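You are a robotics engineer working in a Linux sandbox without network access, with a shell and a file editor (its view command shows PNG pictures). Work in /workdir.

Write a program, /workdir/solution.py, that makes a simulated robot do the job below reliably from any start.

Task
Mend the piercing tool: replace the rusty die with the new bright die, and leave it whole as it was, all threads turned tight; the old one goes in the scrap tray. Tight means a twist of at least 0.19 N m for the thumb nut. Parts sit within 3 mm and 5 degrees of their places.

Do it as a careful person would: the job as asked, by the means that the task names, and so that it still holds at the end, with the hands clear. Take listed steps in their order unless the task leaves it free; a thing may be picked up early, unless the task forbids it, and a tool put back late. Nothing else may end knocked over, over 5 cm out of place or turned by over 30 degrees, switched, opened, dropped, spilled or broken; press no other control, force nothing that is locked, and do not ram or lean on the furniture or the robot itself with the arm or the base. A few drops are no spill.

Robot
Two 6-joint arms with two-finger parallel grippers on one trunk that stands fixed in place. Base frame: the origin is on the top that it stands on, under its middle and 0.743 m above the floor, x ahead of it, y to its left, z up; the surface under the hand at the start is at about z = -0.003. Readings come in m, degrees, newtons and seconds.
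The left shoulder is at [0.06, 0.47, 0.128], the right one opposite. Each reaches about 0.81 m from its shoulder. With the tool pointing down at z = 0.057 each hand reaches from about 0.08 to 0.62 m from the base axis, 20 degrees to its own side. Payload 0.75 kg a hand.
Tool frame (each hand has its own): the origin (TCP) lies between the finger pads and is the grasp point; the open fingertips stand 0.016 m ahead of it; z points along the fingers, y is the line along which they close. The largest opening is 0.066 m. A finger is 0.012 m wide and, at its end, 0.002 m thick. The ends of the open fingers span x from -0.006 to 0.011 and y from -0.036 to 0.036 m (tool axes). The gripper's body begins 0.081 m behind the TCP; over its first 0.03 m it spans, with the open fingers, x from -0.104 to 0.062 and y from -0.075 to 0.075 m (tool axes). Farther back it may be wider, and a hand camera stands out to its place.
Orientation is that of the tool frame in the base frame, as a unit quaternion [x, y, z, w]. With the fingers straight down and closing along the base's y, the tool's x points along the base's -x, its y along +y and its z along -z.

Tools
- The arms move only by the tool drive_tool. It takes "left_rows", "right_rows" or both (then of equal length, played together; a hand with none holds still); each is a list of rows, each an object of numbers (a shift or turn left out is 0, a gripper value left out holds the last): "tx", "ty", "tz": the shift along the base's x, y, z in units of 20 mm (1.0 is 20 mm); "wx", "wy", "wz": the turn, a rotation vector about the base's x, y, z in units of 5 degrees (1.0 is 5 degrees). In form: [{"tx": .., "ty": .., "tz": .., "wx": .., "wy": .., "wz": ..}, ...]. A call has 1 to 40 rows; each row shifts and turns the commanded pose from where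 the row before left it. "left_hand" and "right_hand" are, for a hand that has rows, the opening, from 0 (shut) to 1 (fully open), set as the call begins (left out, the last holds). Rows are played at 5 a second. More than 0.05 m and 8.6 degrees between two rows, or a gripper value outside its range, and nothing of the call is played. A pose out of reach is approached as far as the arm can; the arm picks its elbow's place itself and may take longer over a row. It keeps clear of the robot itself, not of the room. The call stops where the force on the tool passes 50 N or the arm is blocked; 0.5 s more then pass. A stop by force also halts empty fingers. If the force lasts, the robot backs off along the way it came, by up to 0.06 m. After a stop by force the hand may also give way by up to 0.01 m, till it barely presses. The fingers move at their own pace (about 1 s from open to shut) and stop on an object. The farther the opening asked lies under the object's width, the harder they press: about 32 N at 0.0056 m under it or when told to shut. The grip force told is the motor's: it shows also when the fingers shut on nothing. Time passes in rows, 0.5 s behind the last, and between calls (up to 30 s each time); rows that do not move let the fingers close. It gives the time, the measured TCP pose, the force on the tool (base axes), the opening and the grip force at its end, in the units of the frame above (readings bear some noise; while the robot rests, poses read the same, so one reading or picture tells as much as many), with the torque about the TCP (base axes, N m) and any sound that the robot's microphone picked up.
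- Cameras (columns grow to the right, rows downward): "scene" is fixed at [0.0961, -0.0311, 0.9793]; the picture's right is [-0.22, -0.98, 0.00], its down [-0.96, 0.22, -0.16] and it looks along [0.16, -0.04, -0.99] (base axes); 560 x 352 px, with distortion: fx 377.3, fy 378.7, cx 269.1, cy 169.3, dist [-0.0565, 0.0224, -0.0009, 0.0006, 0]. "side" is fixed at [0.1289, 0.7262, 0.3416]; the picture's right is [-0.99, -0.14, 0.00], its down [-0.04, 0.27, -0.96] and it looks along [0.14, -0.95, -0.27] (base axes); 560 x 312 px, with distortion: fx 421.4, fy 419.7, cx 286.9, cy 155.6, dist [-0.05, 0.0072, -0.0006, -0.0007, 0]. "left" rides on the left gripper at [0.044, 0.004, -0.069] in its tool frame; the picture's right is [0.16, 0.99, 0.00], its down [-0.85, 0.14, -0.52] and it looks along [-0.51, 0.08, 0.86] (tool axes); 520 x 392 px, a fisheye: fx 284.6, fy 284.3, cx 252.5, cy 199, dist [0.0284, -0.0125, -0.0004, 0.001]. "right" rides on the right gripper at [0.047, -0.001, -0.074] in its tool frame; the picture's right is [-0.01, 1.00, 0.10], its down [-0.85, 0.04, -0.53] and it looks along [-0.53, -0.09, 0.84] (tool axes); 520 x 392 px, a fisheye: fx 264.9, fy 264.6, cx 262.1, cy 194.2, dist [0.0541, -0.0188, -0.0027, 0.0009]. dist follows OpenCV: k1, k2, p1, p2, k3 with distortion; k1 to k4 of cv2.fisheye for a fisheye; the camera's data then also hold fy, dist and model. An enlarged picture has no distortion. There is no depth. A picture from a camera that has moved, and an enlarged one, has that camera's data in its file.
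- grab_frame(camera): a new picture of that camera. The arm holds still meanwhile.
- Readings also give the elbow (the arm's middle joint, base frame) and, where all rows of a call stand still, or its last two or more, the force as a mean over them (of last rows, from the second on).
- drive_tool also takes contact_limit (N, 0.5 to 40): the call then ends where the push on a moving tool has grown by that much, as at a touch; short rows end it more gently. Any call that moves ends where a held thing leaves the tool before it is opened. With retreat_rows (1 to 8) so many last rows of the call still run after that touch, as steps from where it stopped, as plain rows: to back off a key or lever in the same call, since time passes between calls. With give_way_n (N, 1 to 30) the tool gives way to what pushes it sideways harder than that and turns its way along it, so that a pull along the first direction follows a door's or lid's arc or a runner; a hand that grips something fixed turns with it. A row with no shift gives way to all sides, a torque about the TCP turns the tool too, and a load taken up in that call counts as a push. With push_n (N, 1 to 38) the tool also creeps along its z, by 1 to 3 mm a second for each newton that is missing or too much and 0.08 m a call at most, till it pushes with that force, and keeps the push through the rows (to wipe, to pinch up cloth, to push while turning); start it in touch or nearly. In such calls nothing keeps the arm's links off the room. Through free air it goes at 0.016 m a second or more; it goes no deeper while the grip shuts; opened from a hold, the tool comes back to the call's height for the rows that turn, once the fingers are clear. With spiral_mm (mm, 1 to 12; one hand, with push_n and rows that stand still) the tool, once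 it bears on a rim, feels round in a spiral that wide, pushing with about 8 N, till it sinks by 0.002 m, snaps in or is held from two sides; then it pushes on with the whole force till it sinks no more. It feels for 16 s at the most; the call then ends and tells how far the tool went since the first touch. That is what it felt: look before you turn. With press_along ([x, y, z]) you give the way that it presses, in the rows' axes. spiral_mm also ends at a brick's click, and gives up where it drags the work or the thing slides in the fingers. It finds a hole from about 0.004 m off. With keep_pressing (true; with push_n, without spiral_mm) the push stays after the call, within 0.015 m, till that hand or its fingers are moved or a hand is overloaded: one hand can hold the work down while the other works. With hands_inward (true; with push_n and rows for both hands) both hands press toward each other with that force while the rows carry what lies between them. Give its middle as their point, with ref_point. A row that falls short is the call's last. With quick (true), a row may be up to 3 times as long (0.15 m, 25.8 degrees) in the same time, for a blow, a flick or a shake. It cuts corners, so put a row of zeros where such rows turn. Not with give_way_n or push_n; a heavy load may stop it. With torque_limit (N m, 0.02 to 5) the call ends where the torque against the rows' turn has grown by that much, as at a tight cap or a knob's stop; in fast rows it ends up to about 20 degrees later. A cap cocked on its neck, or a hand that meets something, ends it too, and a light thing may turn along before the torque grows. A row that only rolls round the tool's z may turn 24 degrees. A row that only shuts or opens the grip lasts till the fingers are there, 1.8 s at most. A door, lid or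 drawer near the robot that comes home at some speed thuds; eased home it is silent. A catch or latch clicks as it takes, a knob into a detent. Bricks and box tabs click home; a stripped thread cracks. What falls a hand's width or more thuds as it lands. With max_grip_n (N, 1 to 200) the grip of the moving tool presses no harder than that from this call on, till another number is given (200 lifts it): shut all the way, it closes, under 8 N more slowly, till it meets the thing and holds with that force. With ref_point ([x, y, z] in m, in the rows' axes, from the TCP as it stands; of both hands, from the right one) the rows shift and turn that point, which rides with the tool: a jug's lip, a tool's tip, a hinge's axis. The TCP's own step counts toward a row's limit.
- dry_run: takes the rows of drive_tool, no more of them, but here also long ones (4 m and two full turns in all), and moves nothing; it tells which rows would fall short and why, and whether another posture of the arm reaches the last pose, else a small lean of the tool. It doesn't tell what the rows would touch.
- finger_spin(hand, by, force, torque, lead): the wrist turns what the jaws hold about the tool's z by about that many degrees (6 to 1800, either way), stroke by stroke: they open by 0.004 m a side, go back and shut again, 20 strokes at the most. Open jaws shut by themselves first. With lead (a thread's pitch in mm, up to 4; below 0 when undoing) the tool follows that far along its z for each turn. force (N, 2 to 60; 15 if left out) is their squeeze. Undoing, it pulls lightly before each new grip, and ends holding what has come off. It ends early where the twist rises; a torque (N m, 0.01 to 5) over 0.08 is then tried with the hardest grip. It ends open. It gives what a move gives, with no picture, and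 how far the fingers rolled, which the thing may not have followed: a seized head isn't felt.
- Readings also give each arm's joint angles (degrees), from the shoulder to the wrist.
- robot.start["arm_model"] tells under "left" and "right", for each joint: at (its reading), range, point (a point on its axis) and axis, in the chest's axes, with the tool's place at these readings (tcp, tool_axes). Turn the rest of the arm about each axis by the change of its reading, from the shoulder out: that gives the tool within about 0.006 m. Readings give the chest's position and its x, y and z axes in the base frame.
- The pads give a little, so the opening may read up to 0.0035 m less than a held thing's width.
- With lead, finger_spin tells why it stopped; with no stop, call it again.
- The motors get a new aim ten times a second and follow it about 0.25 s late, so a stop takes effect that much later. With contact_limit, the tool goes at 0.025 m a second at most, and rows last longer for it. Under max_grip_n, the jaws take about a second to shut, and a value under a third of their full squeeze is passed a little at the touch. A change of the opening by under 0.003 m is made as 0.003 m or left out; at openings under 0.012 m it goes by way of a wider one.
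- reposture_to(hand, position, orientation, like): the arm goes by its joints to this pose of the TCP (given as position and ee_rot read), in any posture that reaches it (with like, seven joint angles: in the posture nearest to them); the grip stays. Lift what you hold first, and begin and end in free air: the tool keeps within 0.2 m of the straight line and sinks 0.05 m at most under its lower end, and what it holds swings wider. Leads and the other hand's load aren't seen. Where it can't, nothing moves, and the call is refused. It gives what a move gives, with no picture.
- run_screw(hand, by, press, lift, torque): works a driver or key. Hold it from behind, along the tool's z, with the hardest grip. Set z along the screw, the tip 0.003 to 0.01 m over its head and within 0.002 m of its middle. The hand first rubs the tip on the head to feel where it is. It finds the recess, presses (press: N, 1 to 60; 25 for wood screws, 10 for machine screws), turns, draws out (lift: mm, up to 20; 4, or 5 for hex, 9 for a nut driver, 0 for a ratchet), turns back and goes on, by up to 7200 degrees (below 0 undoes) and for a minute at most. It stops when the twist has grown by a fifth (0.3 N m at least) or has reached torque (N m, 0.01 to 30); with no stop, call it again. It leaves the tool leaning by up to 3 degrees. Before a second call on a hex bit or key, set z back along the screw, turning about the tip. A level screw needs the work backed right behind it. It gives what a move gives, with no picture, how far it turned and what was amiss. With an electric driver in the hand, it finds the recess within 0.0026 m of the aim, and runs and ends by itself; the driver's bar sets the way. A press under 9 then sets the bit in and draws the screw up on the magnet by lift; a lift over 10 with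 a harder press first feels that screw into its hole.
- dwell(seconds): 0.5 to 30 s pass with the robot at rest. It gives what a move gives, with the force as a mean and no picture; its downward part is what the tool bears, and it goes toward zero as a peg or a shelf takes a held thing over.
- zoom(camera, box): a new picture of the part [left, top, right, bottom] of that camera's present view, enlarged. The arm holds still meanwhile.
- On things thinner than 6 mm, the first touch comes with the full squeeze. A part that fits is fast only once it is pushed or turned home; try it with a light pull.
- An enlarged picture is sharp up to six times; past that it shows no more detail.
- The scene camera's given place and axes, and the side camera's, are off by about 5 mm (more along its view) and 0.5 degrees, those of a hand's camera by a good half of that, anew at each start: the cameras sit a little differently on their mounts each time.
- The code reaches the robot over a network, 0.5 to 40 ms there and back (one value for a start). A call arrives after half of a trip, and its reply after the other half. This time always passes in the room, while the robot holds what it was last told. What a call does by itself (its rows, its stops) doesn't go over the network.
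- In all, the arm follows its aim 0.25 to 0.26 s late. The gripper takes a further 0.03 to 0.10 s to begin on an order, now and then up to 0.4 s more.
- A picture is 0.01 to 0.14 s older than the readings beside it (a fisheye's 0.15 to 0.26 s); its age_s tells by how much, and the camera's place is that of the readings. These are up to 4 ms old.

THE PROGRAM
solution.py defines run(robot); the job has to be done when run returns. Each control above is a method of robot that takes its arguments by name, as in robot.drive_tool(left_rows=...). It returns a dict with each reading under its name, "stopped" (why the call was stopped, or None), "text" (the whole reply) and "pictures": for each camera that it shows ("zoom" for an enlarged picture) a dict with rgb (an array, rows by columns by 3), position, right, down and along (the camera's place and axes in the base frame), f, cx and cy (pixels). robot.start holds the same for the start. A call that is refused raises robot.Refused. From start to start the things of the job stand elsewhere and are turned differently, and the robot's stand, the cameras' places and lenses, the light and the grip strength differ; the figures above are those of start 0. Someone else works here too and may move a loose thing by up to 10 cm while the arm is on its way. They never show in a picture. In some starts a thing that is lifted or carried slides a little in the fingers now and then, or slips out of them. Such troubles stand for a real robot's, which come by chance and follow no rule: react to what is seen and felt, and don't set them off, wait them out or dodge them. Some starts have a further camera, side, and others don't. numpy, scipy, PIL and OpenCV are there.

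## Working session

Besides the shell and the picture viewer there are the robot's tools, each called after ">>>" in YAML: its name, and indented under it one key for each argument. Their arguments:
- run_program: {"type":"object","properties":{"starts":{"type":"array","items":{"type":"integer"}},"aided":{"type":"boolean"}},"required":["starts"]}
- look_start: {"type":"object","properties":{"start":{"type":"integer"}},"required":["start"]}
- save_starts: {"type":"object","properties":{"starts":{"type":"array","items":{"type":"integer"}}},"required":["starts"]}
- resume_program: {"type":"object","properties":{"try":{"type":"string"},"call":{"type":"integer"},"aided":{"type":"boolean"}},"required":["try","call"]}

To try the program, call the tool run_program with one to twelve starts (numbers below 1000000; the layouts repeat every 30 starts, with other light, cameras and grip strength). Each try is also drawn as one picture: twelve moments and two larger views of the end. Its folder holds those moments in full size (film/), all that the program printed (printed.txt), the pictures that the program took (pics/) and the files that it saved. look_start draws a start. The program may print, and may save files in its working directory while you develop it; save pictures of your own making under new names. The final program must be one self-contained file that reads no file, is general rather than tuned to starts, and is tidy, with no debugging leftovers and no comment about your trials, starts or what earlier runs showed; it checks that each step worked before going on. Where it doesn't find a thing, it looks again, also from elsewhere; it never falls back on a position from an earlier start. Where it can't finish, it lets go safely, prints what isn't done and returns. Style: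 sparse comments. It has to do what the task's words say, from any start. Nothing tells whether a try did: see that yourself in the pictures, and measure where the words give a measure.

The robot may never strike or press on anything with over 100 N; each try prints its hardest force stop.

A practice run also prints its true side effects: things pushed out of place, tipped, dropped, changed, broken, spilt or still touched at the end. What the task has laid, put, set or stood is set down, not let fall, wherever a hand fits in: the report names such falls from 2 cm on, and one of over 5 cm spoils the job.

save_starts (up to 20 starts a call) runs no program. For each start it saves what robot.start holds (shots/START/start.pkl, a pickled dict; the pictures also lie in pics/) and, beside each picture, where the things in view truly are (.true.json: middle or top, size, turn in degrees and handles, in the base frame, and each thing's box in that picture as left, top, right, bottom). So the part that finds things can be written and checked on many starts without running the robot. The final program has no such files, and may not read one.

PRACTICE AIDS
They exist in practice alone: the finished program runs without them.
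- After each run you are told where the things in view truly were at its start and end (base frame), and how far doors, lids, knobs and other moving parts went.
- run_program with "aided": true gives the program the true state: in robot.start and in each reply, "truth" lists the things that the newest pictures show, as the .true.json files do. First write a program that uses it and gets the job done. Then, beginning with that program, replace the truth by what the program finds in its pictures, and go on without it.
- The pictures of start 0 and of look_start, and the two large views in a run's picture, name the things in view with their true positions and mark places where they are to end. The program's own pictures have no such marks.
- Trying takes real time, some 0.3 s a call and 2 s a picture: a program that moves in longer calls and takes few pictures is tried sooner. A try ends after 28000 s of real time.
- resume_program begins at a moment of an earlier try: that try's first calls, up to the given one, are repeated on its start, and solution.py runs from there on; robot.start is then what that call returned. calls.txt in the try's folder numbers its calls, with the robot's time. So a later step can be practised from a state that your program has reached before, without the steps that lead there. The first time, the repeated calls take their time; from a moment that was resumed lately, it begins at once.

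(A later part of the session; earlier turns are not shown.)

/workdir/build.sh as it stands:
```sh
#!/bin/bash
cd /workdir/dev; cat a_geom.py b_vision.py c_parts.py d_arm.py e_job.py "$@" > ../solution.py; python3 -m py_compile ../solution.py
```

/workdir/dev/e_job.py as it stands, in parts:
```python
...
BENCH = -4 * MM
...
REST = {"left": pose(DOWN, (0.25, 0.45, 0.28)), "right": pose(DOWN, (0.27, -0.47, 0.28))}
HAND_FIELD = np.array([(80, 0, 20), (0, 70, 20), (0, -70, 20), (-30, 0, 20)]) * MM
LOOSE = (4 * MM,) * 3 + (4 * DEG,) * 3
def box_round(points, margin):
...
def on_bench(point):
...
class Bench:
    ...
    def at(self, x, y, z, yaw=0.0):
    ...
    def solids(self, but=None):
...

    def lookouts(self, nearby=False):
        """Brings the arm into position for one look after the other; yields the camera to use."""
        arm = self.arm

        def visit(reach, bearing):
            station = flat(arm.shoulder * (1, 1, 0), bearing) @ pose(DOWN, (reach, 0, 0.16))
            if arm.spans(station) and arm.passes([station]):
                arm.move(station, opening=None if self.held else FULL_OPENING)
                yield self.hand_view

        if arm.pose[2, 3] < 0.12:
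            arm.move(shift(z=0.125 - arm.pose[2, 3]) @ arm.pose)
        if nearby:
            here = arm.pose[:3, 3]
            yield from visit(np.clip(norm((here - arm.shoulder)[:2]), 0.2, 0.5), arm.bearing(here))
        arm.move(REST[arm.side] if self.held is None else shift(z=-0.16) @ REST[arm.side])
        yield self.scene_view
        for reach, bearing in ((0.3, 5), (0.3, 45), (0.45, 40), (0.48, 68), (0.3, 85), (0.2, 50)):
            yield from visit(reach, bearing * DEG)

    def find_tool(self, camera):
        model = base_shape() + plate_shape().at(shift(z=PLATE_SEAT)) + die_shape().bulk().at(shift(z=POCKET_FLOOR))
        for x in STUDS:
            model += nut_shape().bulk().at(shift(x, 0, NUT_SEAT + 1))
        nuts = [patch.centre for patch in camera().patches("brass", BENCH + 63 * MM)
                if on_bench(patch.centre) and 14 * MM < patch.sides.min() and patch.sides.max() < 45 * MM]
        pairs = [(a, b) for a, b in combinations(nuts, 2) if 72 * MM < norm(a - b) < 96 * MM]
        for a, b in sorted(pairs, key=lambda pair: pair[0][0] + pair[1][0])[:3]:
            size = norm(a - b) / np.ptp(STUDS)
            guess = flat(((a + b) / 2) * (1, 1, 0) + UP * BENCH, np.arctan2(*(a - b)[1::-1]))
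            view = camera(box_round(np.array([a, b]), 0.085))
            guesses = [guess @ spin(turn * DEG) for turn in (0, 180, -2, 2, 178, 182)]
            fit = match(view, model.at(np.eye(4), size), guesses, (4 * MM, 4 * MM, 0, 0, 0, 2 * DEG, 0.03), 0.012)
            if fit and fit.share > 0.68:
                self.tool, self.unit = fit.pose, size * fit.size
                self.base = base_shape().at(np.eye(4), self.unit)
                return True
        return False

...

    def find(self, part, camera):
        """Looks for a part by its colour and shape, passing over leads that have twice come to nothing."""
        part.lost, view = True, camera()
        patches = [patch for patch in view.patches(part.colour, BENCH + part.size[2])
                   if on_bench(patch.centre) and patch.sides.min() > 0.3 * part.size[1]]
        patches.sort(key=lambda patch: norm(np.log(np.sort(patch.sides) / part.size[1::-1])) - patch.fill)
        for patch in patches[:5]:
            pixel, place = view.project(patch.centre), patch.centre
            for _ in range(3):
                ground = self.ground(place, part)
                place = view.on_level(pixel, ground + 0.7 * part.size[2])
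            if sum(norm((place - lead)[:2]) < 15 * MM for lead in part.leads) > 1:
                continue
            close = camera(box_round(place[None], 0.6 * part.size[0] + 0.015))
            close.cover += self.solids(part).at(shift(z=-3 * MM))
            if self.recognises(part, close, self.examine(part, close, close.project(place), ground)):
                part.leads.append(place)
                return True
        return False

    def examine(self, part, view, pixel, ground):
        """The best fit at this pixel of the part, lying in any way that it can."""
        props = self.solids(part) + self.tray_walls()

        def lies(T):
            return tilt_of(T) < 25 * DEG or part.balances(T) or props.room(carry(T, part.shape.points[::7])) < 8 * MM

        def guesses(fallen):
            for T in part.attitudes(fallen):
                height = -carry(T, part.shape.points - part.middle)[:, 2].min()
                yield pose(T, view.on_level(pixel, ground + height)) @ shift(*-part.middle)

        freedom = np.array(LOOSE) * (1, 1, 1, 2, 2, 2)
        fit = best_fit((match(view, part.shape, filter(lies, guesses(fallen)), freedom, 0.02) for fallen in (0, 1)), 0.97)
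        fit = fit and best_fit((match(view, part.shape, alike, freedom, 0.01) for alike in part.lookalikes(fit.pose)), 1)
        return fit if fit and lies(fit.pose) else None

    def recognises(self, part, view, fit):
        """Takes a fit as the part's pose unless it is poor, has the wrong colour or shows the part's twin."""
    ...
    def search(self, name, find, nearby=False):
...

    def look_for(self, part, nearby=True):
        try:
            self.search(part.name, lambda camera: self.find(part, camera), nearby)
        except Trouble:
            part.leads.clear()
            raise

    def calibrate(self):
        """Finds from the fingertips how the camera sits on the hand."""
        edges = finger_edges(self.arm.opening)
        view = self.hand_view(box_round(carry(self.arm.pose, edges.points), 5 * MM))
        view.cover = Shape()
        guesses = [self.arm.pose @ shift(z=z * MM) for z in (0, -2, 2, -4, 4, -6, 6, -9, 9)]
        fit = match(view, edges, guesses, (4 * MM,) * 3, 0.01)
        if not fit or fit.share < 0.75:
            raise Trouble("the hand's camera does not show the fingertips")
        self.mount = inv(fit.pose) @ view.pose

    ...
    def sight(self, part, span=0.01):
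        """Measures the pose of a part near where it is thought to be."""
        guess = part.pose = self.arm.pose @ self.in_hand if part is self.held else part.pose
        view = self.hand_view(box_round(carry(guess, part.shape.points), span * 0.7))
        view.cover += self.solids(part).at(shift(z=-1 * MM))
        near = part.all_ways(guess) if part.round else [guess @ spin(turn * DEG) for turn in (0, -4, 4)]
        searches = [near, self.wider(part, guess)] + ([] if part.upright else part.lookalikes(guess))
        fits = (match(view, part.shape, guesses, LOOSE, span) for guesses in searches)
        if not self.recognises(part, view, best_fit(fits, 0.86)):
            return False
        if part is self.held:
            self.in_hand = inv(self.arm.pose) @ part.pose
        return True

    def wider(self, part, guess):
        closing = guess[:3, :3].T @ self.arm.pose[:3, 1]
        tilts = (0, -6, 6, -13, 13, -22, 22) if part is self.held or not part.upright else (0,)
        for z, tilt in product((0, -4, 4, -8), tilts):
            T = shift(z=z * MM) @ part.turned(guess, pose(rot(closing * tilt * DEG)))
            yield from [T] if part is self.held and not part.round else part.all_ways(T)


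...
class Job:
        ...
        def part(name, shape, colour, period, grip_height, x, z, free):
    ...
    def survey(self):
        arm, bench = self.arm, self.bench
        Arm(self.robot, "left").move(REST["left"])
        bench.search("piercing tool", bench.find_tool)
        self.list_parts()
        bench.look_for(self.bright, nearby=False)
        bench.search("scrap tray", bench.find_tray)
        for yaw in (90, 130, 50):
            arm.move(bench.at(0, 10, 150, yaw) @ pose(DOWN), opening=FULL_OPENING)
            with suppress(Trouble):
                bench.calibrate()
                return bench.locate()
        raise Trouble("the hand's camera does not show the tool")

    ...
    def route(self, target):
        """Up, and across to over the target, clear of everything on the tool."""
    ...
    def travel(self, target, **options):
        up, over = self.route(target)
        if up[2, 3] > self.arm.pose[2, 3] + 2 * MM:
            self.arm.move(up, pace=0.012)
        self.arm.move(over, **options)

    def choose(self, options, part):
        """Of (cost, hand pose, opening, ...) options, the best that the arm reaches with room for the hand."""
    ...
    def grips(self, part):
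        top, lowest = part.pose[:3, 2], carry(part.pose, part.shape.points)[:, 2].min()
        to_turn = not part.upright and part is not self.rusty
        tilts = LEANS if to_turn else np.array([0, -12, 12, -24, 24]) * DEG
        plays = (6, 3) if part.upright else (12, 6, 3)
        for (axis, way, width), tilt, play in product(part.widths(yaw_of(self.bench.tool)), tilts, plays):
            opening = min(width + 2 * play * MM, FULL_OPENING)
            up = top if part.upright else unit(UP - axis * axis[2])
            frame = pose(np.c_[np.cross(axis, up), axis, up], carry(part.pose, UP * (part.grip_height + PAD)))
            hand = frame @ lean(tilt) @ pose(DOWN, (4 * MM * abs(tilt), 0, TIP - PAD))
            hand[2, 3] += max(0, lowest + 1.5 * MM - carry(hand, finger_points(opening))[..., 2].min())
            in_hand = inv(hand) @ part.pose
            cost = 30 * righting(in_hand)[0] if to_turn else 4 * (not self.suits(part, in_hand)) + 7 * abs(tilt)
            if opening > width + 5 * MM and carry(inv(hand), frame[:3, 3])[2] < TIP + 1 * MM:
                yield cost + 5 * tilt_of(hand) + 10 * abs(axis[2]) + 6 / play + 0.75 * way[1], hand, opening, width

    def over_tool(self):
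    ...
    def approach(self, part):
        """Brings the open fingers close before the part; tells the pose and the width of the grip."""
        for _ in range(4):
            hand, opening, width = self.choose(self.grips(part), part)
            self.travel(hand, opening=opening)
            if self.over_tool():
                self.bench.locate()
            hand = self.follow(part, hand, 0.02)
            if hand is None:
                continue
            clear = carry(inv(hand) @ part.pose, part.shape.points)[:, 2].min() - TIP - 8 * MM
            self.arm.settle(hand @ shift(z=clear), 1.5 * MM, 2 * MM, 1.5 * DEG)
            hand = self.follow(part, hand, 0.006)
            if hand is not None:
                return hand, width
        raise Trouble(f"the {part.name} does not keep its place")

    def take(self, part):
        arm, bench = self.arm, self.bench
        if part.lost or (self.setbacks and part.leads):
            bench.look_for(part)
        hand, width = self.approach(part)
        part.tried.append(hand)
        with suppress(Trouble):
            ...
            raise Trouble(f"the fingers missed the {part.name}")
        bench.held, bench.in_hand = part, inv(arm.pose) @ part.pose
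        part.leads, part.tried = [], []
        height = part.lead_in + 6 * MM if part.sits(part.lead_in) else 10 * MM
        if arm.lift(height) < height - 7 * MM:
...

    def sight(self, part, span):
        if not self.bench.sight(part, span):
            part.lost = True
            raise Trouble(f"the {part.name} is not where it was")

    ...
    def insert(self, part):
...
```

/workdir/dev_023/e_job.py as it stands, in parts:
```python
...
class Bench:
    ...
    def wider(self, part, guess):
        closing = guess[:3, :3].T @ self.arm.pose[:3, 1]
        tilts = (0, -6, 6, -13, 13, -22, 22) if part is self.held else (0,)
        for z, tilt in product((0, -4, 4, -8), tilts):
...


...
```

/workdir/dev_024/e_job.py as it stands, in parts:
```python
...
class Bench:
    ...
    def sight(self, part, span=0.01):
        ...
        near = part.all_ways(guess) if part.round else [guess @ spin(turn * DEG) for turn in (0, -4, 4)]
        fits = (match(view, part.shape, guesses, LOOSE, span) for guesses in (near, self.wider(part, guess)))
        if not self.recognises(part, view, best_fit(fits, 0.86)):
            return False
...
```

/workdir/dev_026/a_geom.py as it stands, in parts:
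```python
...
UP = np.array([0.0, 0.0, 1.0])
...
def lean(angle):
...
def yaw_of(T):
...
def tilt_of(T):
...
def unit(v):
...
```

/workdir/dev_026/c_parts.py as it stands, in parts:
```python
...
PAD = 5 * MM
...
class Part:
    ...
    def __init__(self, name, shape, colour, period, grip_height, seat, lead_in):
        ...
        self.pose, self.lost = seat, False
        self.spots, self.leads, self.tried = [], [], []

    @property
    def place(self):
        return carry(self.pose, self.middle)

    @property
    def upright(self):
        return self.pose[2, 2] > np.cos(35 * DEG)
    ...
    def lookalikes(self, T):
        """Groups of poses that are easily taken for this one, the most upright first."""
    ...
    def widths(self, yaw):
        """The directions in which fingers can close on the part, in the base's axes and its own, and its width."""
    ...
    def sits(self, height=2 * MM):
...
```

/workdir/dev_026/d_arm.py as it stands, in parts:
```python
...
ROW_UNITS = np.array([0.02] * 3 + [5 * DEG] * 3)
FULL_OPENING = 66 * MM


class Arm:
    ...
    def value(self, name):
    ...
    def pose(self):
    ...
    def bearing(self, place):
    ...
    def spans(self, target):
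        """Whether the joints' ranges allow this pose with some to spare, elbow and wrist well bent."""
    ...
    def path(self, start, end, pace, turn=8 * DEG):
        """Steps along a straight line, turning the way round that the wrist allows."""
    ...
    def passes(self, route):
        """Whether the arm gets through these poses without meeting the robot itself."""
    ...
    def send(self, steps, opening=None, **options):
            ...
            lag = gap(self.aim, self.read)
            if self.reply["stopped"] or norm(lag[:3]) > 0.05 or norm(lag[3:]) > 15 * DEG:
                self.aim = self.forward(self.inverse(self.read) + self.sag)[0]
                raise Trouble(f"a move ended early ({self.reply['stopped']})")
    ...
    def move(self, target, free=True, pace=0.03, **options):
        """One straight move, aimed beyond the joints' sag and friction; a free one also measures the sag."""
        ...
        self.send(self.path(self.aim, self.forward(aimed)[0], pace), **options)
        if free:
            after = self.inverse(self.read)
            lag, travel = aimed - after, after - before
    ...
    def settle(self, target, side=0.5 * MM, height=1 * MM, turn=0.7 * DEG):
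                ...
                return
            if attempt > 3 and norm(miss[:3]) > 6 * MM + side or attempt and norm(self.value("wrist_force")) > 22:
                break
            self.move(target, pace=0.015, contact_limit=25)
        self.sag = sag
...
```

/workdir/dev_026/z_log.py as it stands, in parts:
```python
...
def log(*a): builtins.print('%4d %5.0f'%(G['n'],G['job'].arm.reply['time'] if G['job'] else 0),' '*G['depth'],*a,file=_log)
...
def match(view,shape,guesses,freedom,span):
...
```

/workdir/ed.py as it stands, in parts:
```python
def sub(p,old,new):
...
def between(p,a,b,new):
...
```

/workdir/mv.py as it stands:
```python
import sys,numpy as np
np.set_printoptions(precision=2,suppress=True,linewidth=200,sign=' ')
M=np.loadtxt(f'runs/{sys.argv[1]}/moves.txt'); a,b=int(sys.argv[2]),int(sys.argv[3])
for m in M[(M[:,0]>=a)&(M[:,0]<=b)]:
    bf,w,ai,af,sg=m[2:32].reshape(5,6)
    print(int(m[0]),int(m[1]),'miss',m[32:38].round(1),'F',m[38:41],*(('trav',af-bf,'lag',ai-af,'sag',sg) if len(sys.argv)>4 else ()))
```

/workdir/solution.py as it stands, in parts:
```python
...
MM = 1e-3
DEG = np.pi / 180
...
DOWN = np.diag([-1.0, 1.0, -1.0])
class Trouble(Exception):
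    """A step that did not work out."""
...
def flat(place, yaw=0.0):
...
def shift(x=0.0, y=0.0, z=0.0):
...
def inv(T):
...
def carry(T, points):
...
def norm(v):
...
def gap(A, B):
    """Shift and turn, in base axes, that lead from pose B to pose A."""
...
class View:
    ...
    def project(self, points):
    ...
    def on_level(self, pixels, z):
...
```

```bash
cd /workdir && f(){ awk -v a=$2 -v b=$3 '$1>=a && $1<=b' runs/027_start$1/log.txt | grep -v -E "weak|> recover|> take|dry" | cut -c1-190; echo; }; f 102 105 141; f 103 372 416; f 104 470 494; f 96 250 280; grep -h "find .* True" runs/027*/log.txt | awk '$1>20' | sed -E 's/.*find (.*) True ([0-9.]+)\/([0-9]+) h([0-9.]+).*\[(.*)\].*tilt (.*)/\2 \3 \4 \5 \6 \1/' | awk '$5>170 || $4<-200' | sort | cut -c1-70
```

```text
 105   122   choose left thumb nut [-23.3 157.2  17.5] yaw -4.8 tilt 145.0 open 51
 108   134   sight left thumb nut True 0.90/388 h1.00 g5 0.9s [-22.5 170.2  20.2] yaw -42.0 tilt 178.4
 109   134   choose left thumb nut [-20.6 165.3  23.5] yaw 111.0 tilt 134.0 open 51
 113   142   sight left thumb nut True 0.65/398 h1.00 g5 0.4s [-24.6 156.8  13.6] yaw -39.4 tilt 179.7
 114   142   choose left thumb nut [-16.7 156.3  13.9] yaw -3.7 tilt 145.0 open 51
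 118   153   sight left thumb nut True 0.88/358 h1.00 g5 0.3s [-22.3 170.6  20.1] yaw -41.9 tilt 178.3
 119   153   choose left thumb nut [-20.4 165.7  23.5] yaw 111.1 tilt 134.0 open 51
 123   161   sight left thumb nut False 0.51/324 h1.00 g5 0.2s [-22.3 170.6  20.1] yaw -41.9 tilt 178.3
 123   161   !! TROUBLE in take left thumb nut : the left thumb nut is not where it was | hand [-20.6 161.1  91.2] yaw 112.3 tilt 134.8 w 0.051
 132   172   find left thumb nut True 0.83/513 h1.00 g5 0.2s [-28.9 163.4  16.3] yaw -39.8 tilt 179.0
 133   172   choose left thumb nut [-21.  162.8  16.7] yaw -4.6 tilt 145.0 open 51
 136   184   sight left thumb nut True 0.91/386 h1.00 g5 0.2s [-22.6 170.8  20.4] yaw -42.0 tilt 178.4
 137   184   choose left thumb nut [-20.7 165.9  23.7] yaw 111.0 tilt 134.0 open 51
 140   191   sight left thumb nut False 0.48/348 h1.00 g5 0.3s [-22.6 170.8  20.4] yaw -42.0 tilt 178.4
 140   191   !! TROUBLE in take left thumb nut : the left thumb nut is not where it was | hand [-25.2 158.9  89.4] yaw 112.7 tilt 135.0 w 0.051

 373   466   shut  2 0.0 24.7
 373   466   !! TROUBLE in put_aside right thumb nut : test | hand [40.9  5.4 99. ] yaw -36.0 tilt 175.4 w 0.0
 383   476   find right thumb nut True 0.63/364 h1.00 g5 0.3s [30.5 67.  12.8] yaw 60.5 tilt 89.3
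 384   476   choose right thumb nut [32.7 82.4 30.5] yaw -116.1 tilt 127.0 open 51
 387   502   sight right thumb nut False 0.27/478 h0.06 g5 0.4s [30.5 67.  12.8] yaw 60.5 tilt 89.3
 387   502   !! TROUBLE in take right thumb nut : the right thumb nut is not where it was | hand [ 29.4  79.2 109.9] yaw -116.5 tilt 127.0 w 0.0512
 397   512   find right thumb nut True 0.67/482 h0.68 g5 0.4s [-127.2  336.   -13.6] yaw -29.1 tilt 8.7
 398   512   choose right thumb nut [-123.3  334.     5.8] yaw 150.0 tilt 159.3 open 39
 399   512   !! FORCE [-30.3, -7.9, 14.5]
 399   532   !! TROUBLE in take right thumb nut : a move ended early (None) | hand [-157.1  286.2  115.1] yaw 154.9 tilt 159.6 w 0.0356
 400   532   !! FORCE [-32.9, -13.4, 15.6]
 401   533   !! FORCE [-33.3, -11.8, 15.5]
 402   534   !! FORCE [-32.5, -12.8, 16.4]
 405   537   !! TROUBLE in take right thumb nut : a move ended early (None) | hand [-56.3 285.8 140. ] yaw 138.2 tilt 175.6 w 0.066
 409   539   choose right thumb nut [-124.5  334.7    6.1] yaw 150.0 tilt 171.3 open 39
 410   539   !! FORCE [-30.8, -14.6, 21.8]
 410   541   !! TROUBLE in take right thumb nut : a move ended early (None) | hand [-151.4  295.6  130.7] yaw 153.9 tilt 168.9 w 0.0366
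 411   541   !! FORCE [-30.2, -14.1, 21.7]
 412   542   !! FORCE [-29.6, -11.9, 24.4]
 413   543   !! FORCE [-32.4, -14.7, 21.9]
 414   544   choose right thumb nut [-124.5  334.7    6.1] yaw 150.0 tilt 171.3 open 39
 415   544   !! TEXT stopped in row 3 (right hand): the force on the tool passed its limit at 58 N (the readings are from after the stop); the commanded pose is now the measured one ['stops 
 415   545   !! TROUBLE in take right thumb nut : a move ended early (stopped in row 3 (right hand): the force on the tool passed its limit at 58 N (the readings are from after the stop); th
 416   545   !! TEXT None ['stops so far: 1, the hardest at 58 N']

 470   527   sight bright die True 0.79/227 h1.00 g1 0.1s [148.7 -44.1  18.8] yaw -31.3 tilt 170.2
 473   541   settle  3 [-0.11  1.09 -0.07  0.07 -0.28  0.1 ]
 475   542   sight bright die True 0.73/155 h1.00 g1 0.1s [149.1 -46.1  11.6] yaw -32.2 tilt 148.6
 476   542   choose bright die [155.5 -35.2   9.3] yaw -120.9 tilt 134.0 open 66
 480   551   sight bright die True 0.79/227 h1.00 g1 0.1s [148.6 -44.1  18.7] yaw -31.2 tilt 170.3
 481   551   choose bright die [152.5 -37.4  17.7] yaw -120.9 tilt 134.0 open 66
 484   562   sight bright die True 0.80/227 h1.00 g1 0.1s [148.4 -44.3  18.6] yaw -31.1 tilt 170.3
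 486   575   settle  2 [ 0.36  0.03 -0.77  0.04  0.36 -0.3 ]
 488   576   sight bright die True 0.69/156 h1.00 g1 0.1s [149.5 -45.7  12.1] yaw -32.2 tilt 149.7
 489   576   choose bright die [155.8 -35.    9.7] yaw -121.0 tilt 134.0 open 66
 493   585   sight bright die True 0.79/227 h1.00 g1 0.1s [148.8 -43.9  18.6] yaw -31.2 tilt 170.3
 493   585   !! TROUBLE in take bright die : the bright die does not keep its place | hand [154.7 -34.7  92.5] yaw -121.0 tilt 134.0 w 0.0659

 250   300   shut  2 0.0 26.1
 250   300   !! TROUBLE in put_aside right thumb nut : test | hand [ 33.1  10.7 102.3] yaw -60.9 tilt 175.6 w 0.0
 259   309   find right thumb nut False 0.95/441 h1.00 g5 0.4s [32.  12.9 82.7] yaw -23.0 tilt 4.8
 263   322   find right thumb nut True 0.88/448 h1.00 g5 0.2s [-254.9   77.4   10.3] yaw -76.7 tilt 88.6
 264   322   choose right thumb nut [-249.7   64.9   24.5] yaw 101.1 tilt 145.0 open 50
 267   339   sight right thumb nut False 0.38/482 h0.37 g5 0.4s [-254.9   77.4   10.3] yaw -76.7 tilt 88.6
 267   339   !! TROUBLE in take right thumb nut : the right thumb nut is not where it was | hand [-252.9   61.9  125.4] yaw 101.5 tilt 145.2 w 0.0499
 276   348   find right thumb nut True 0.68/489 h0.57 g5 0.2s [-252.2   78.2   11.6] yaw -77.5 tilt 89.8
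 277   348   choose right thumb nut [-246.7   64.7   23.1] yaw -77.8 tilt 155.2 open 50
 278   348   !! TEXT None ['right hand out of reach, approached as far as the arm can: row 8 (row 8: the arm is stretched; short by 0.009 m and 7.0 degrees)']
 278   372   !! TROUBLE in take right thumb nut : a move ended early (None) | hand [-173.6   19.3  143.4] yaw -165.2 tilt 169.4 w 0.0499

0.61 447 1.00  98.9 326.1   9.  88.3 left thumb nut
0.65 63 1.00 -264.1  193.4    2.  4.6 bright die
0.67 482 0.68 -127.2  336.   -13.6 8.7 right thumb nut
0.68 238 1.00  53.2 218.4  18.  112.9 stripper plate
0.68 489 0.57 -252.2   78.2   11.6 89.8 right thumb nut
0.68 489 0.58 -252.4   78.5   11.6 89.9 right thumb nut
0.69 140 1.00  20.2 204.3  21.5 89.4 stripper plate
0.69 62 1.00 -267.1  194.7    1.3 5.3 bright die
0.70 233 1.00  46.4 230.1  17.2 113.4 stripper plate
0.72 32 1.00 -127.5  176.6   16.7 89.1 bright die
0.72 80 1.00 -204.6  220.7    0.4 7.6 bright die
0.74 451 1.00 -49.4 232.4  15.3 84.6 right thumb nut
0.75 492 0.92  31.5 332.9  -4.7 21.7 left thumb nut
0.77 175 1.00 -116.1  244.9    1.1 3.0 right thumb nut
0.80 517 1.00 -20.9 213.2  13.1 178.9 left thumb nut
0.83 52 1.00 -144.3  175.9   13.3 87.8 right thumb nut
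0.88 448 1.00 -254.9   77.4   10.3 88.6 right thumb nut
0.89 447 1.00 -254.9   77.4   10.9 88.7 right thumb nut
0.95 62 1.00  62.3 269.4   6.4 13.3 bright die
```

```bash
cd /workdir && R=runs/027_start; python3 mont.py m1.png 4 0.55 ${R}102/w0113.jpg ${R}102/w0123.jpg ${R}103/w0383.jpg ${R}103/w0387.jpg ${R}103/w0397.jpg ${R}104/w0470.jpg ${R}104/w0475.jpg ${R}96/w0267.jpg ${R}96/w0259.jpg ${R}101/z/0355.jpg ${R}103/z/0377.jpg ${R}103/film/11*.png
```

```text
Traceback (most recent call last):
  File "/workdir/mont.py", line 13, in <module>
    mont(sys.argv[4:],sys.argv[1],int(sys.argv[2]),float(sys.argv[3]))
    ~~~~^^^^^^^^^^^^^^^^^^^^^^^^^^^^^^^^^^^^^^^^^^^^^^^^^^^^^^^^^^^^^^
  File "/workdir/mont.py", line 4, in mont
    ims=[Image.open(f).convert('RGB') for f in files]
         ~~~~~~~~~~^^^
FileNotFoundError: [Errno 2] No such file or directory: 'runs/027_start101/z/0355.jpg'
```

View /workdir/m1.png

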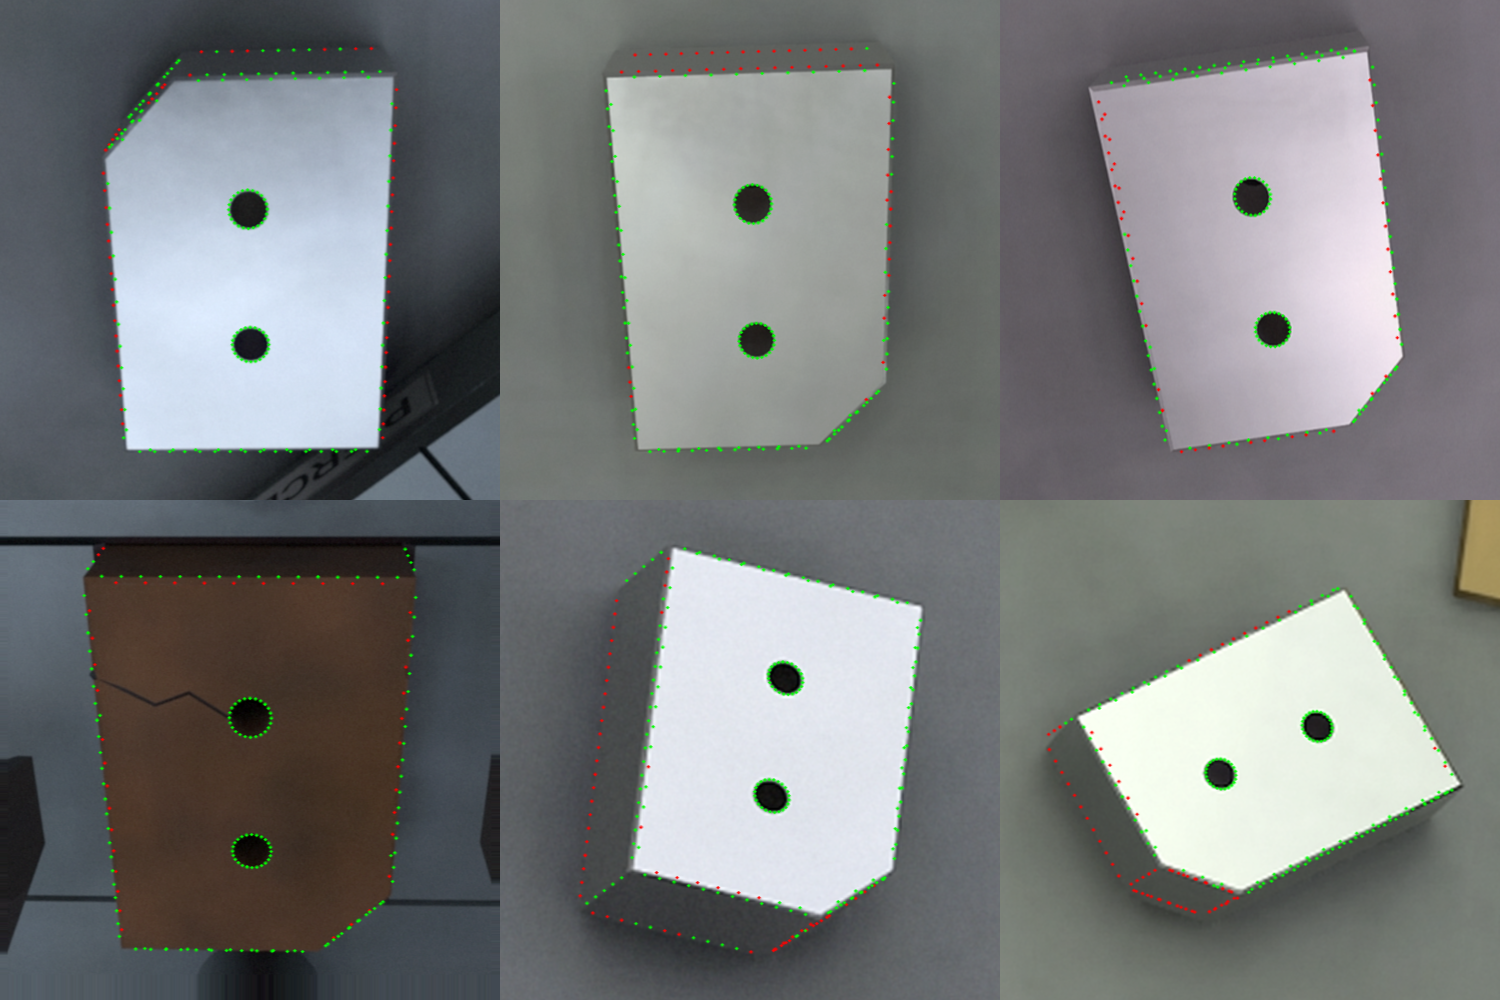

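```bash
cd /workdir && R=runs/027_start; python3 mont.py m1.png 4 0.5 ${R}102/w0113.jpg ${R}102/w0123.jpg ${R}103/w0383.jpg ${R}103/w0387.jpg ${R}103/w0397.jpg ${R}104/w0470.jpg ${R}104/w0475.jpg ${R}96/w0267.jpg ${R}96/w0259.jpg ${R}101/film/11*.png ${R}102/film/11*.png ${R}103/film/11*.png && echo ok
```

```text
ok
```

View /workdir/m1.png

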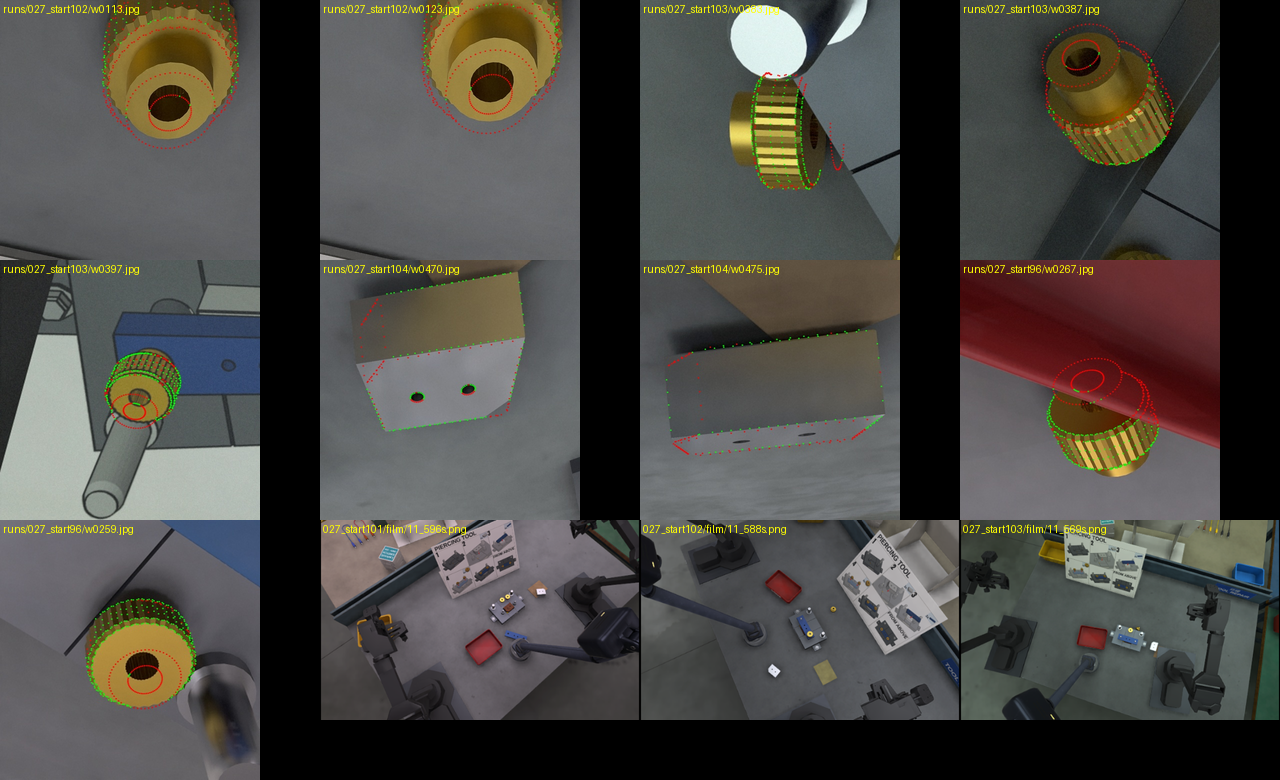

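```bash
cd /workdir && python3 mv.py 027_start96 276 312 1 | cut -c1-220; echo; python3 mv.py 027_start103 396 416 1 | cut -c1-220; grep -h "TEXT" runs/02[0-7]*/log.txt | sed -E 's/^ *[0-9]+ +[0-9]+ +//; s/[0-9.]+/N/g' | cut -c1-230 | sort | uniq -c | sort -rn | head -12; sed -n 278,279p runs/027_start96/calls.txt | cut -c1-400
```

```text
281 1 miss [-0.1 -0.2  0.   0.   0.   0. ] F [-1.1 -3.   0. ] trav [ 0.   -0.67  1.33  0.04 -0.66  0.11] lag [ 0.65 -0.62 -1.78 -0.48  0.18  0.36] sag [ 0.65 -1.29 -0.45 -0.44 -0.48  0.47]
283 1 miss [-1.2  2.5 -7.3 -0.   0.2  1.2] F [ 3.2  8.3  0.8] trav [ -3.54 -22.77  39.88  11.12 -19.47  43.84] lag [ 0.18 -1.71 -1.49 -0.48  0.75  1.58] sag [ 0.65 -0.68 -1.31 -0.44 -0.09  0.29]
287 1 miss [-3.7 -2.7  1.8  0.1 -0.5 -0.7] F [-0.3  0.  -1.8] trav [-59.47 -60.42  50.89  -2.41  10.3    4.27] lag [ 0.91 -0.71 -1.77 -0.82  0.76  1.51] sag [ 0.5  -1.11 -1.83 -0.63  0.78  1.23]
291 1 miss [ 6.   4.6  1.   0.4 -0.2  0.6] F [ 0.9 -0.5  1.7] trav [  5.19  20.09   5.04   0.57 -24.98  -1.35] lag [ 0.98 -0.66 -0.5  -0.88  0.56  1.26] sag [ 1.14 -0.25 -2.13 -0.64  0.66  1.25]
295 1 miss [-2.9 -4.7  2.2  0.4 -0.2  0.3] F [-2.4 -2.3 -1.3] trav [37.55 -1.75  1.49  1.19 -0.58 -2.43] lag [ 1.32 -0.3  -1.64 -0.76  0.59  1.75] sag [ 0.72 -1.11 -1.02 -0.85  0.68  1.38]
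300 1 miss [-2.2  1.3 -3.4 -0.8  0.2  0.1] F [-3.5 -3.6 -2. ] trav [ -4.19  29.93 -38.56  -0.6    9.79   1.24] lag [ 0.22 -0.36 -1.84 -0.69  0.43  1.58] sag [ 0.99 -0.43 -1.53 -0.89  0.69  1.69]
308 1 miss [-3.4  2.6 -1.3  1.3 -0.6  0.8] F [-3.8 -8.7 -0.9] trav [ 23.65  30.92 -31.69 -52.44  -8.32 119.56] lag [ 0.45  1.39 -5.61 -0.24  2.76 -0.8 ] sag [ 0.57 -0.86 -1.45 -0.7   0.35  1.51]

402 1 miss [ 0.   0.1  0.   0.   0.1  0.2] F [-32.5 -12.8  16.4] trav [-0.05  0.09 -0.17  0.19  0.18 -0.24] lag [-0.73 -0.61 -0.34 -0.01  0.36 -0.55] sag [-0.79 -0.51 -0.51  0.18  0.54 -0.79]
403 1 miss [ 6.1  1.6  1.2  0.3 -1.  -0.1] F [-19.7  -2.7  10.2] trav [-0.15  0.44 -2.29 -0.51  0.88  0.17] lag [-0.64 -1.69  0.53  0.23  0.93 -0.2 ] sag [-0.79 -0.51 -0.23 -0.    0.39 -0.54]
408 1 miss [-1.  -0.7 -0.7 -0.   0.1 -0.2] F [ 6.2  4.6  0.6] trav [-0.   -0.19  0.46  0.04 -0.15  0.16] lag [-0.56 -1.18 -0.11  0.16  0.75 -0.65] sag [-0.57 -1.38  0.35  0.2   0.6  -0.49]
413 1 miss [-0.1  0.1  0.  -0.   0.1  0. ] F [-32.4 -14.7  21.9] trav [ 0.01  0.15 -0.3   0.02  0.25  0.02] lag [-0.57 -1.16  0.22  0.17  0.48 -0.72] sag [-0.57 -1.01 -0.08  0.2   0.73 -0.7 ]
    474 !! TEXT None ['stops so far: N, the hardest at N N']
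     11 !! TEXT stopped in row N (right hand): the held thing left the tool; the commanded pose is now the measured one ['stopped in row N (right hand): the held thing left the tool; the commanded pose is now the measured one']
      9 !! TEXT None ['heard: thud']
      8 !! TEXT stopped in row N (right hand): the force on the tool passed its limit at N N (the readings are from after the stop); the commanded pose is now the measured one ['stops so far: N, the hardest at N N', 'stopped in row N (rig
      6 !! TEXT None ["right hand out of reach, approached as far as the arm can: row N (row N: the arm can't take that pose from this posture; short by N m and N degrees)"]
      4 !! TEXT None ["right hand out of reach, approached as far as the arm can: row N (row N: the arm can't take that pose from this posture; short by N m and N degrees)", 'stops so far: N, the hardest at N N']
      2 !! TEXT None ['right hand out of reach, approached as far as the arm can: row N (row N: the arm is stretched; short by N m and N degrees)']
      2 !! TEXT None ["right hand out of reach, approached as far as the arm can: row N (row N: the arm would meet the robot's body; short by N m and N degrees)"]
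      1 !! TEXT stopped in row N (right hand): the force on the tool changed by as much as was asked; the commanded pose now lies on the row's line, as far along as the tool got ["stopped in row N (right hand): the force on the tool chang
      1 !! TEXT None ['right hand out of reach, approached as far as the arm can: row N (row N: joint N at its end (N is at the shoulder); short by N m and N degrees)', 'stops so far: N, the hardest at N N']
278 372.1 s drive_tool
279 372.9 s drive_tool
```

```bash
cd /workdir && cat > /tmp/e4.py <<'EOF'
import sys; sys.path.insert(0,'/workdir')
from ed import *
sub('d_arm.py','''    @property
    def angles(self):''','''    @property
    def pressed(self):
        return norm(self.value("wrist_force")) > 22

    @property
    def angles(self):''')
sub('d_arm.py','''            if self.reply["stopped"] or norm(lag[:3]) > 0.05 or norm(lag[3:]) > 15 * DEG:
''','''            fell_short = (norm(lag[:3]) > 0.05 or norm(lag[3:]) > 15 * DEG) and not self.pressed
            if self.reply["stopped"] or fell_short:
''')
sub('d_arm.py','''        if free:
            after =''','''        if free and self.pressed:
            self.move(self.pose, free=False)
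            raise Trouble("the hand meets something")
        if free:
            after =''')
sub('d_arm.py',''' or attempt and norm(self.value("wrist_force")) > 22:''',':')
sub('d_arm.py',"contact_limit=25","contact_limit=TOUCH")
sub('d_arm.py',"FULL_OPENING = 66 * MM\n","FULL_OPENING = 66 * MM\nTOUCH = 25\n")
sub('c_parts.py',"self.spots, self.leads, self.tried = [], [], []","self.spots, self.tried = [], []")
between('e_job.py','    def lookouts(self','    def find_tool','''    def visit(self, x, y):
        """Yields the hand's camera high over this point, or as near to it as is safe."""
        arm, place = self.arm, np.array([min(x, 0.36), y, 0.16])
        reach = np.clip(norm((place - arm.shoulder)[:2]), 0.2, 0.5)
        station = flat(arm.shoulder * (1, 1, 0), arm.bearing(place)) @ pose(DOWN, (reach, 0, place[2]))
        if arm.spans(station) and arm.passes([station]):
            arm.move(station, opening=None if self.held else FULL_OPENING)
            yield self.hand_view

    def lookouts(self, nearby=False):
        """Brings the arm into position for one look after the other; yields the camera to use."""
        arm = self.arm
        if arm.pose[2, 3] < 0.12:
            arm.move(shift(z=0.125 - arm.pose[2, 3]) @ arm.pose)
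        if nearby:
            yield from self.visit(*arm.pose[:2, 3])
        arm.move(REST[arm.side] if self.held is None else shift(z=-0.16) @ REST[arm.side])
        yield self.scene_view
        for station in STATIONS:
            yield from self.visit(*station)

''')
sub('e_job.py',"HAND_FIELD = ","STATIONS = ((0.36, -0.44), (0.27, -0.26), (0.36, -0.17), (0.24, -0.02), (0.09, -0.17), (0.19, -0.32))\nHAND_FIELD = ")
between('e_job.py','    def find(self, part, camera):','    def examine','''    def find(self, part, camera, within=1.0):
        """Looks for a part by its colour and shape, no farther than `within` from its last place."""
        def distance(patch):
            return norm(view.on_level(view.project(patch.centre), part.place[2]) - part.place)

        def unlikeness(patch):
            return norm(np.log(np.sort(patch.sides) / part.size[1::-1])) - patch.fill + distance(patch)

        part.lost, view = True, camera()
        patches = [patch for patch in view.patches(part.colour, BENCH + part.size[2])
                   if on_bench(patch.centre) and patch.sides.min() > 0.3 * part.size[1] and distance(patch) < within]
        for patch in sorted(patches, key=unlikeness)[:5]:
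            pixel, place = view.project(patch.centre), patch.centre
            for _ in range(3):
                ground = self.ground(place, part)
                place = view.on_level(pixel, ground + 0.7 * part.size[2])
            close = camera(box_round(place[None], 0.6 * part.size[0] + 0.015))
            close.cover += self.solids(part).at(shift(z=-3 * MM))
            if self.recognises(part, close, self.examine(part, close, close.project(place), ground)):
                return True
        return False

''')
between('e_job.py','    def look_for(self','    def calibrate','''    def look_for(self, part, nearby):
        """Finds a part from two sides, which tells it from its drawings on the leaflet."""
        def find_twice(camera):
            if self.find(part, camera):
                aims = carry(flat(part.place, self.arm.bearing(part.place)), [(-0.05, -0.04, 0), (-0.05, 0.04, 0)])
                for second in self.visit(*max(aims, key=lambda aim: norm(aim - self.arm.pose[:3, 3]))[:2]):
                    if self.find(part, second, 0.02):
                        return True
            part.pose, part.lost = last, True
            return False

        last, part.lost = part.pose, True
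        self.search(part.name, find_twice, nearby)

''')
sub('e_job.py','''        searches = [near, self.wider(part, guess)] + ([] if part.upright else part.lookalikes(guess))
        fits = (match(view, part.shape, guesses, LOOSE, span) for guesses in searches)
''','''        fits = (match(view, part.shape, guesses, LOOSE, span) for guesses in (near, self.wider(part, guess)))
''')
sub('e_job.py',"if part is self.held or not part.upright else (0,)","if part is self.held else (0,)")
sub('e_job.py',"        bench.look_for(self.bright, nearby=False)\n","        bench.search(self.bright.name, lambda camera: bench.find(self.bright, camera))\n")
sub('e_job.py','''        up, over = self.route(target)
''','''        up, over = self.route(target)
        if self.setbacks:
            options["contact_limit"] = TOUCH
''')
between('e_job.py','''        for _ in range(4):
            hand, opening, width = self.choose(self.grips(part), part)''','            self.travel(hand, opening=opening)','''        for again in range(4):
            grips = [(cost + 5 * again * norm(gap(hand, self.arm.pose)[3:]), hand, *rest)
                     for cost, hand, *rest in self.grips(part)]
            hand, opening, width = self.choose(grips, part)
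''')
sub('e_job.py','''        if part.lost or (self.setbacks and part.leads):
            bench.look_for(part)
''','''        if part.lost or (self.setbacks > 1 and not part.sits(part.lead_in)):
            bench.look_for(part, nearby=self.setbacks % 3 < 2)
''')
sub('e_job.py','''        bench.held, bench.in_hand = part, inv(arm.pose) @ part.pose
        part.leads, part.tried = [], []
''','''        bench.held, bench.in_hand, part.tried = part, inv(arm.pose) @ part.pose, []
''')
sub('e_job.py','''        if not self.bench.sight(part, span):
            part.lost = True
            raise''','''        if not (self.bench.sight(part, span) or self.bench.find(part, self.bench.hand_view, 0.03)):
            raise''')
EOF
python3 /tmp/e4.py && ./build.sh z_log.py z_drop.py && grep -n "leads" solution.py; sed -n '/def choose/,/cannot get at/p' solution.py; awk '$1>=345 && $1<=357' runs/027_start101/log.txt | cut -c1-200 | tail -12
```

```text
600:    """One arm. Poses are true ones: `error` leads from the motors' reading to the true pose."""
    def choose(self, options, part):
        """Of (cost, hand pose, opening, ...) options, the best that the arm reaches with room for the hand."""
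        obstacles = self.bench.solids(part).at(shift(z=-1.5 * MM)) + self.bench.tray_walls()
        ahead = max(self.bench.at(0, 70, 0)[0, 3], part.pose[0, 3] + 0.02)

        def price(option):
            cost, hand, opening = option[:3]
            fingers, body = carry(hand, finger_points(opening).reshape(-1, 3)), carry(hand, BODY)
            # The leaflet may stand right behind the farthest thing, leaning away.
            leaflet = (ahead + 0.6 * body[:, 2] - body[:, 0]).min()
            cost += max(0, 4 - obstacles.room(fingers) / MM) * 2 + max(0, -leaflet / MM) * 0.2
            cost += 50 * (obstacles.room(carry(hand, self.outline(opening))) < 0)
            cost += 8 * sum(norm(gap(hand, failed)[3:]) < 10 * DEG for failed in part.tried)
            return cost + max(0, self.arm.inverse(hand)[2] / DEG - 145) * 0.3

        for option in sorted(options, key=price):
            hand = option[1]
            route, body = self.route(hand) + [shift(z=-6 * MM) @ hand], carry(hand, BODY)
            roomy = obstacles.room(body) > 12 * MM and body[:, 2].min() > BENCH + 6 * MM
            if roomy and self.arm.spans(hand) and self.arm.spans(route[1]) and self.arm.passes(route):
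                return option[1:]
        raise Trouble(f"the hand cannot get at the {part.name}")
 347   394   dry right hand would fall short: row 6, 7, 8 (row 6: the arm would meet the robot's body; short by 0.024 m and 25.0 degrees; no clear posture reaches the 
 348   394   dry right hand would fall short: row 8 (row 8: the arm would meet the robot's body; short by 0.074 m and 0.0 degrees; no clear posture reaches the last po
 349   394   dry right hand would fall short: row 4, 5 (row 4: the arm would meet the robot's body; short by 0.017 m and 5.0 degrees; no clear posture reaches the last
 350   394   dry right hand would fall short: row 4 (row 4: the arm would meet the robot's body; short by 0.085 m and 0.0 degrees; no clear posture reaches the last po
 351   394   dry right hand would fall short: row 4, 5 (row 4: the arm would meet the robot's body; short by 0.017 m and 5.0 degrees; no clear posture reaches the last
 352   394   dry right hand would fall short: row 4 (row 4: the arm would meet the robot's body; short by 0.085 m and 0.0 degrees; no clear posture reaches the last po
 353   394   dry right hand would fall short: row 5, 6, 7, 8 (row 5: the arm would meet the robot's body; short by 0.014 m and 14.0 degrees; no clear posture reaches t
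 354   394   dry right hand would fall short: row 8 (row 8: the arm would meet the robot's body; short by 0.067 m and 0.0 degrees; no clear posture reaches the last po
 355   394   dry right hand would fall short: row 5, 6, 7, 8 (row 5: the arm would meet the robot's body; short by 0.014 m and 14.0 degrees; no clear posture reaches t
 356   394   dry right hand would fall short: row 8 (row 8: the arm would meet the robot's body; short by 0.067 m and 0.0 degrees; no clear posture reaches the last po
 356   394   !! TROUBLE in choose stripper plate : the hand cannot get at the stripper plate | hand [-41.  -11.5 160.1] yaw 155.6 tilt 179.9 w 0.0659
 356   394  > recover 
```

```bash
cd /workdir && cat > /tmp/e5.py <<'EOF'
import sys; sys.path.insert(0,'/workdir')
from ed import *
between('e_job.py','        for (axis, way, width), tilt, play in product','            hand = frame @ lean(tilt)','''        offsets = np.array([0, -30, 30] if part is self.plate else [0]) * MM
        for (axis, way, width), tilt, play, x in product(part.widths(yaw_of(self.bench.tool)), tilts, plays, offsets):
            opening = min(width + 2 * play * MM, FULL_OPENING)
            up = top if part.upright else unit(UP - axis * axis[2])
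            frame = pose(np.c_[np.cross(axis, up), axis, up], carry(part.pose, (x, 0, part.grip_height + PAD)))
''')
sub('e_job.py','''                yield cost + 5 * tilt_of(hand) + 10 * abs(axis[2]) + 6 / play + 0.75 * way[1], hand, opening, width
''','''                cost += 5 * tilt_of(hand) + 10 * abs(axis[2]) + 6 / play + 0.75 * way[1] + 0.3 * abs(x) / MM
                yield cost, hand, opening, width
''')
EOF
python3 /tmp/e5.py && ./build.sh z_log.py z_drop.py
```

```text
(no output)
```

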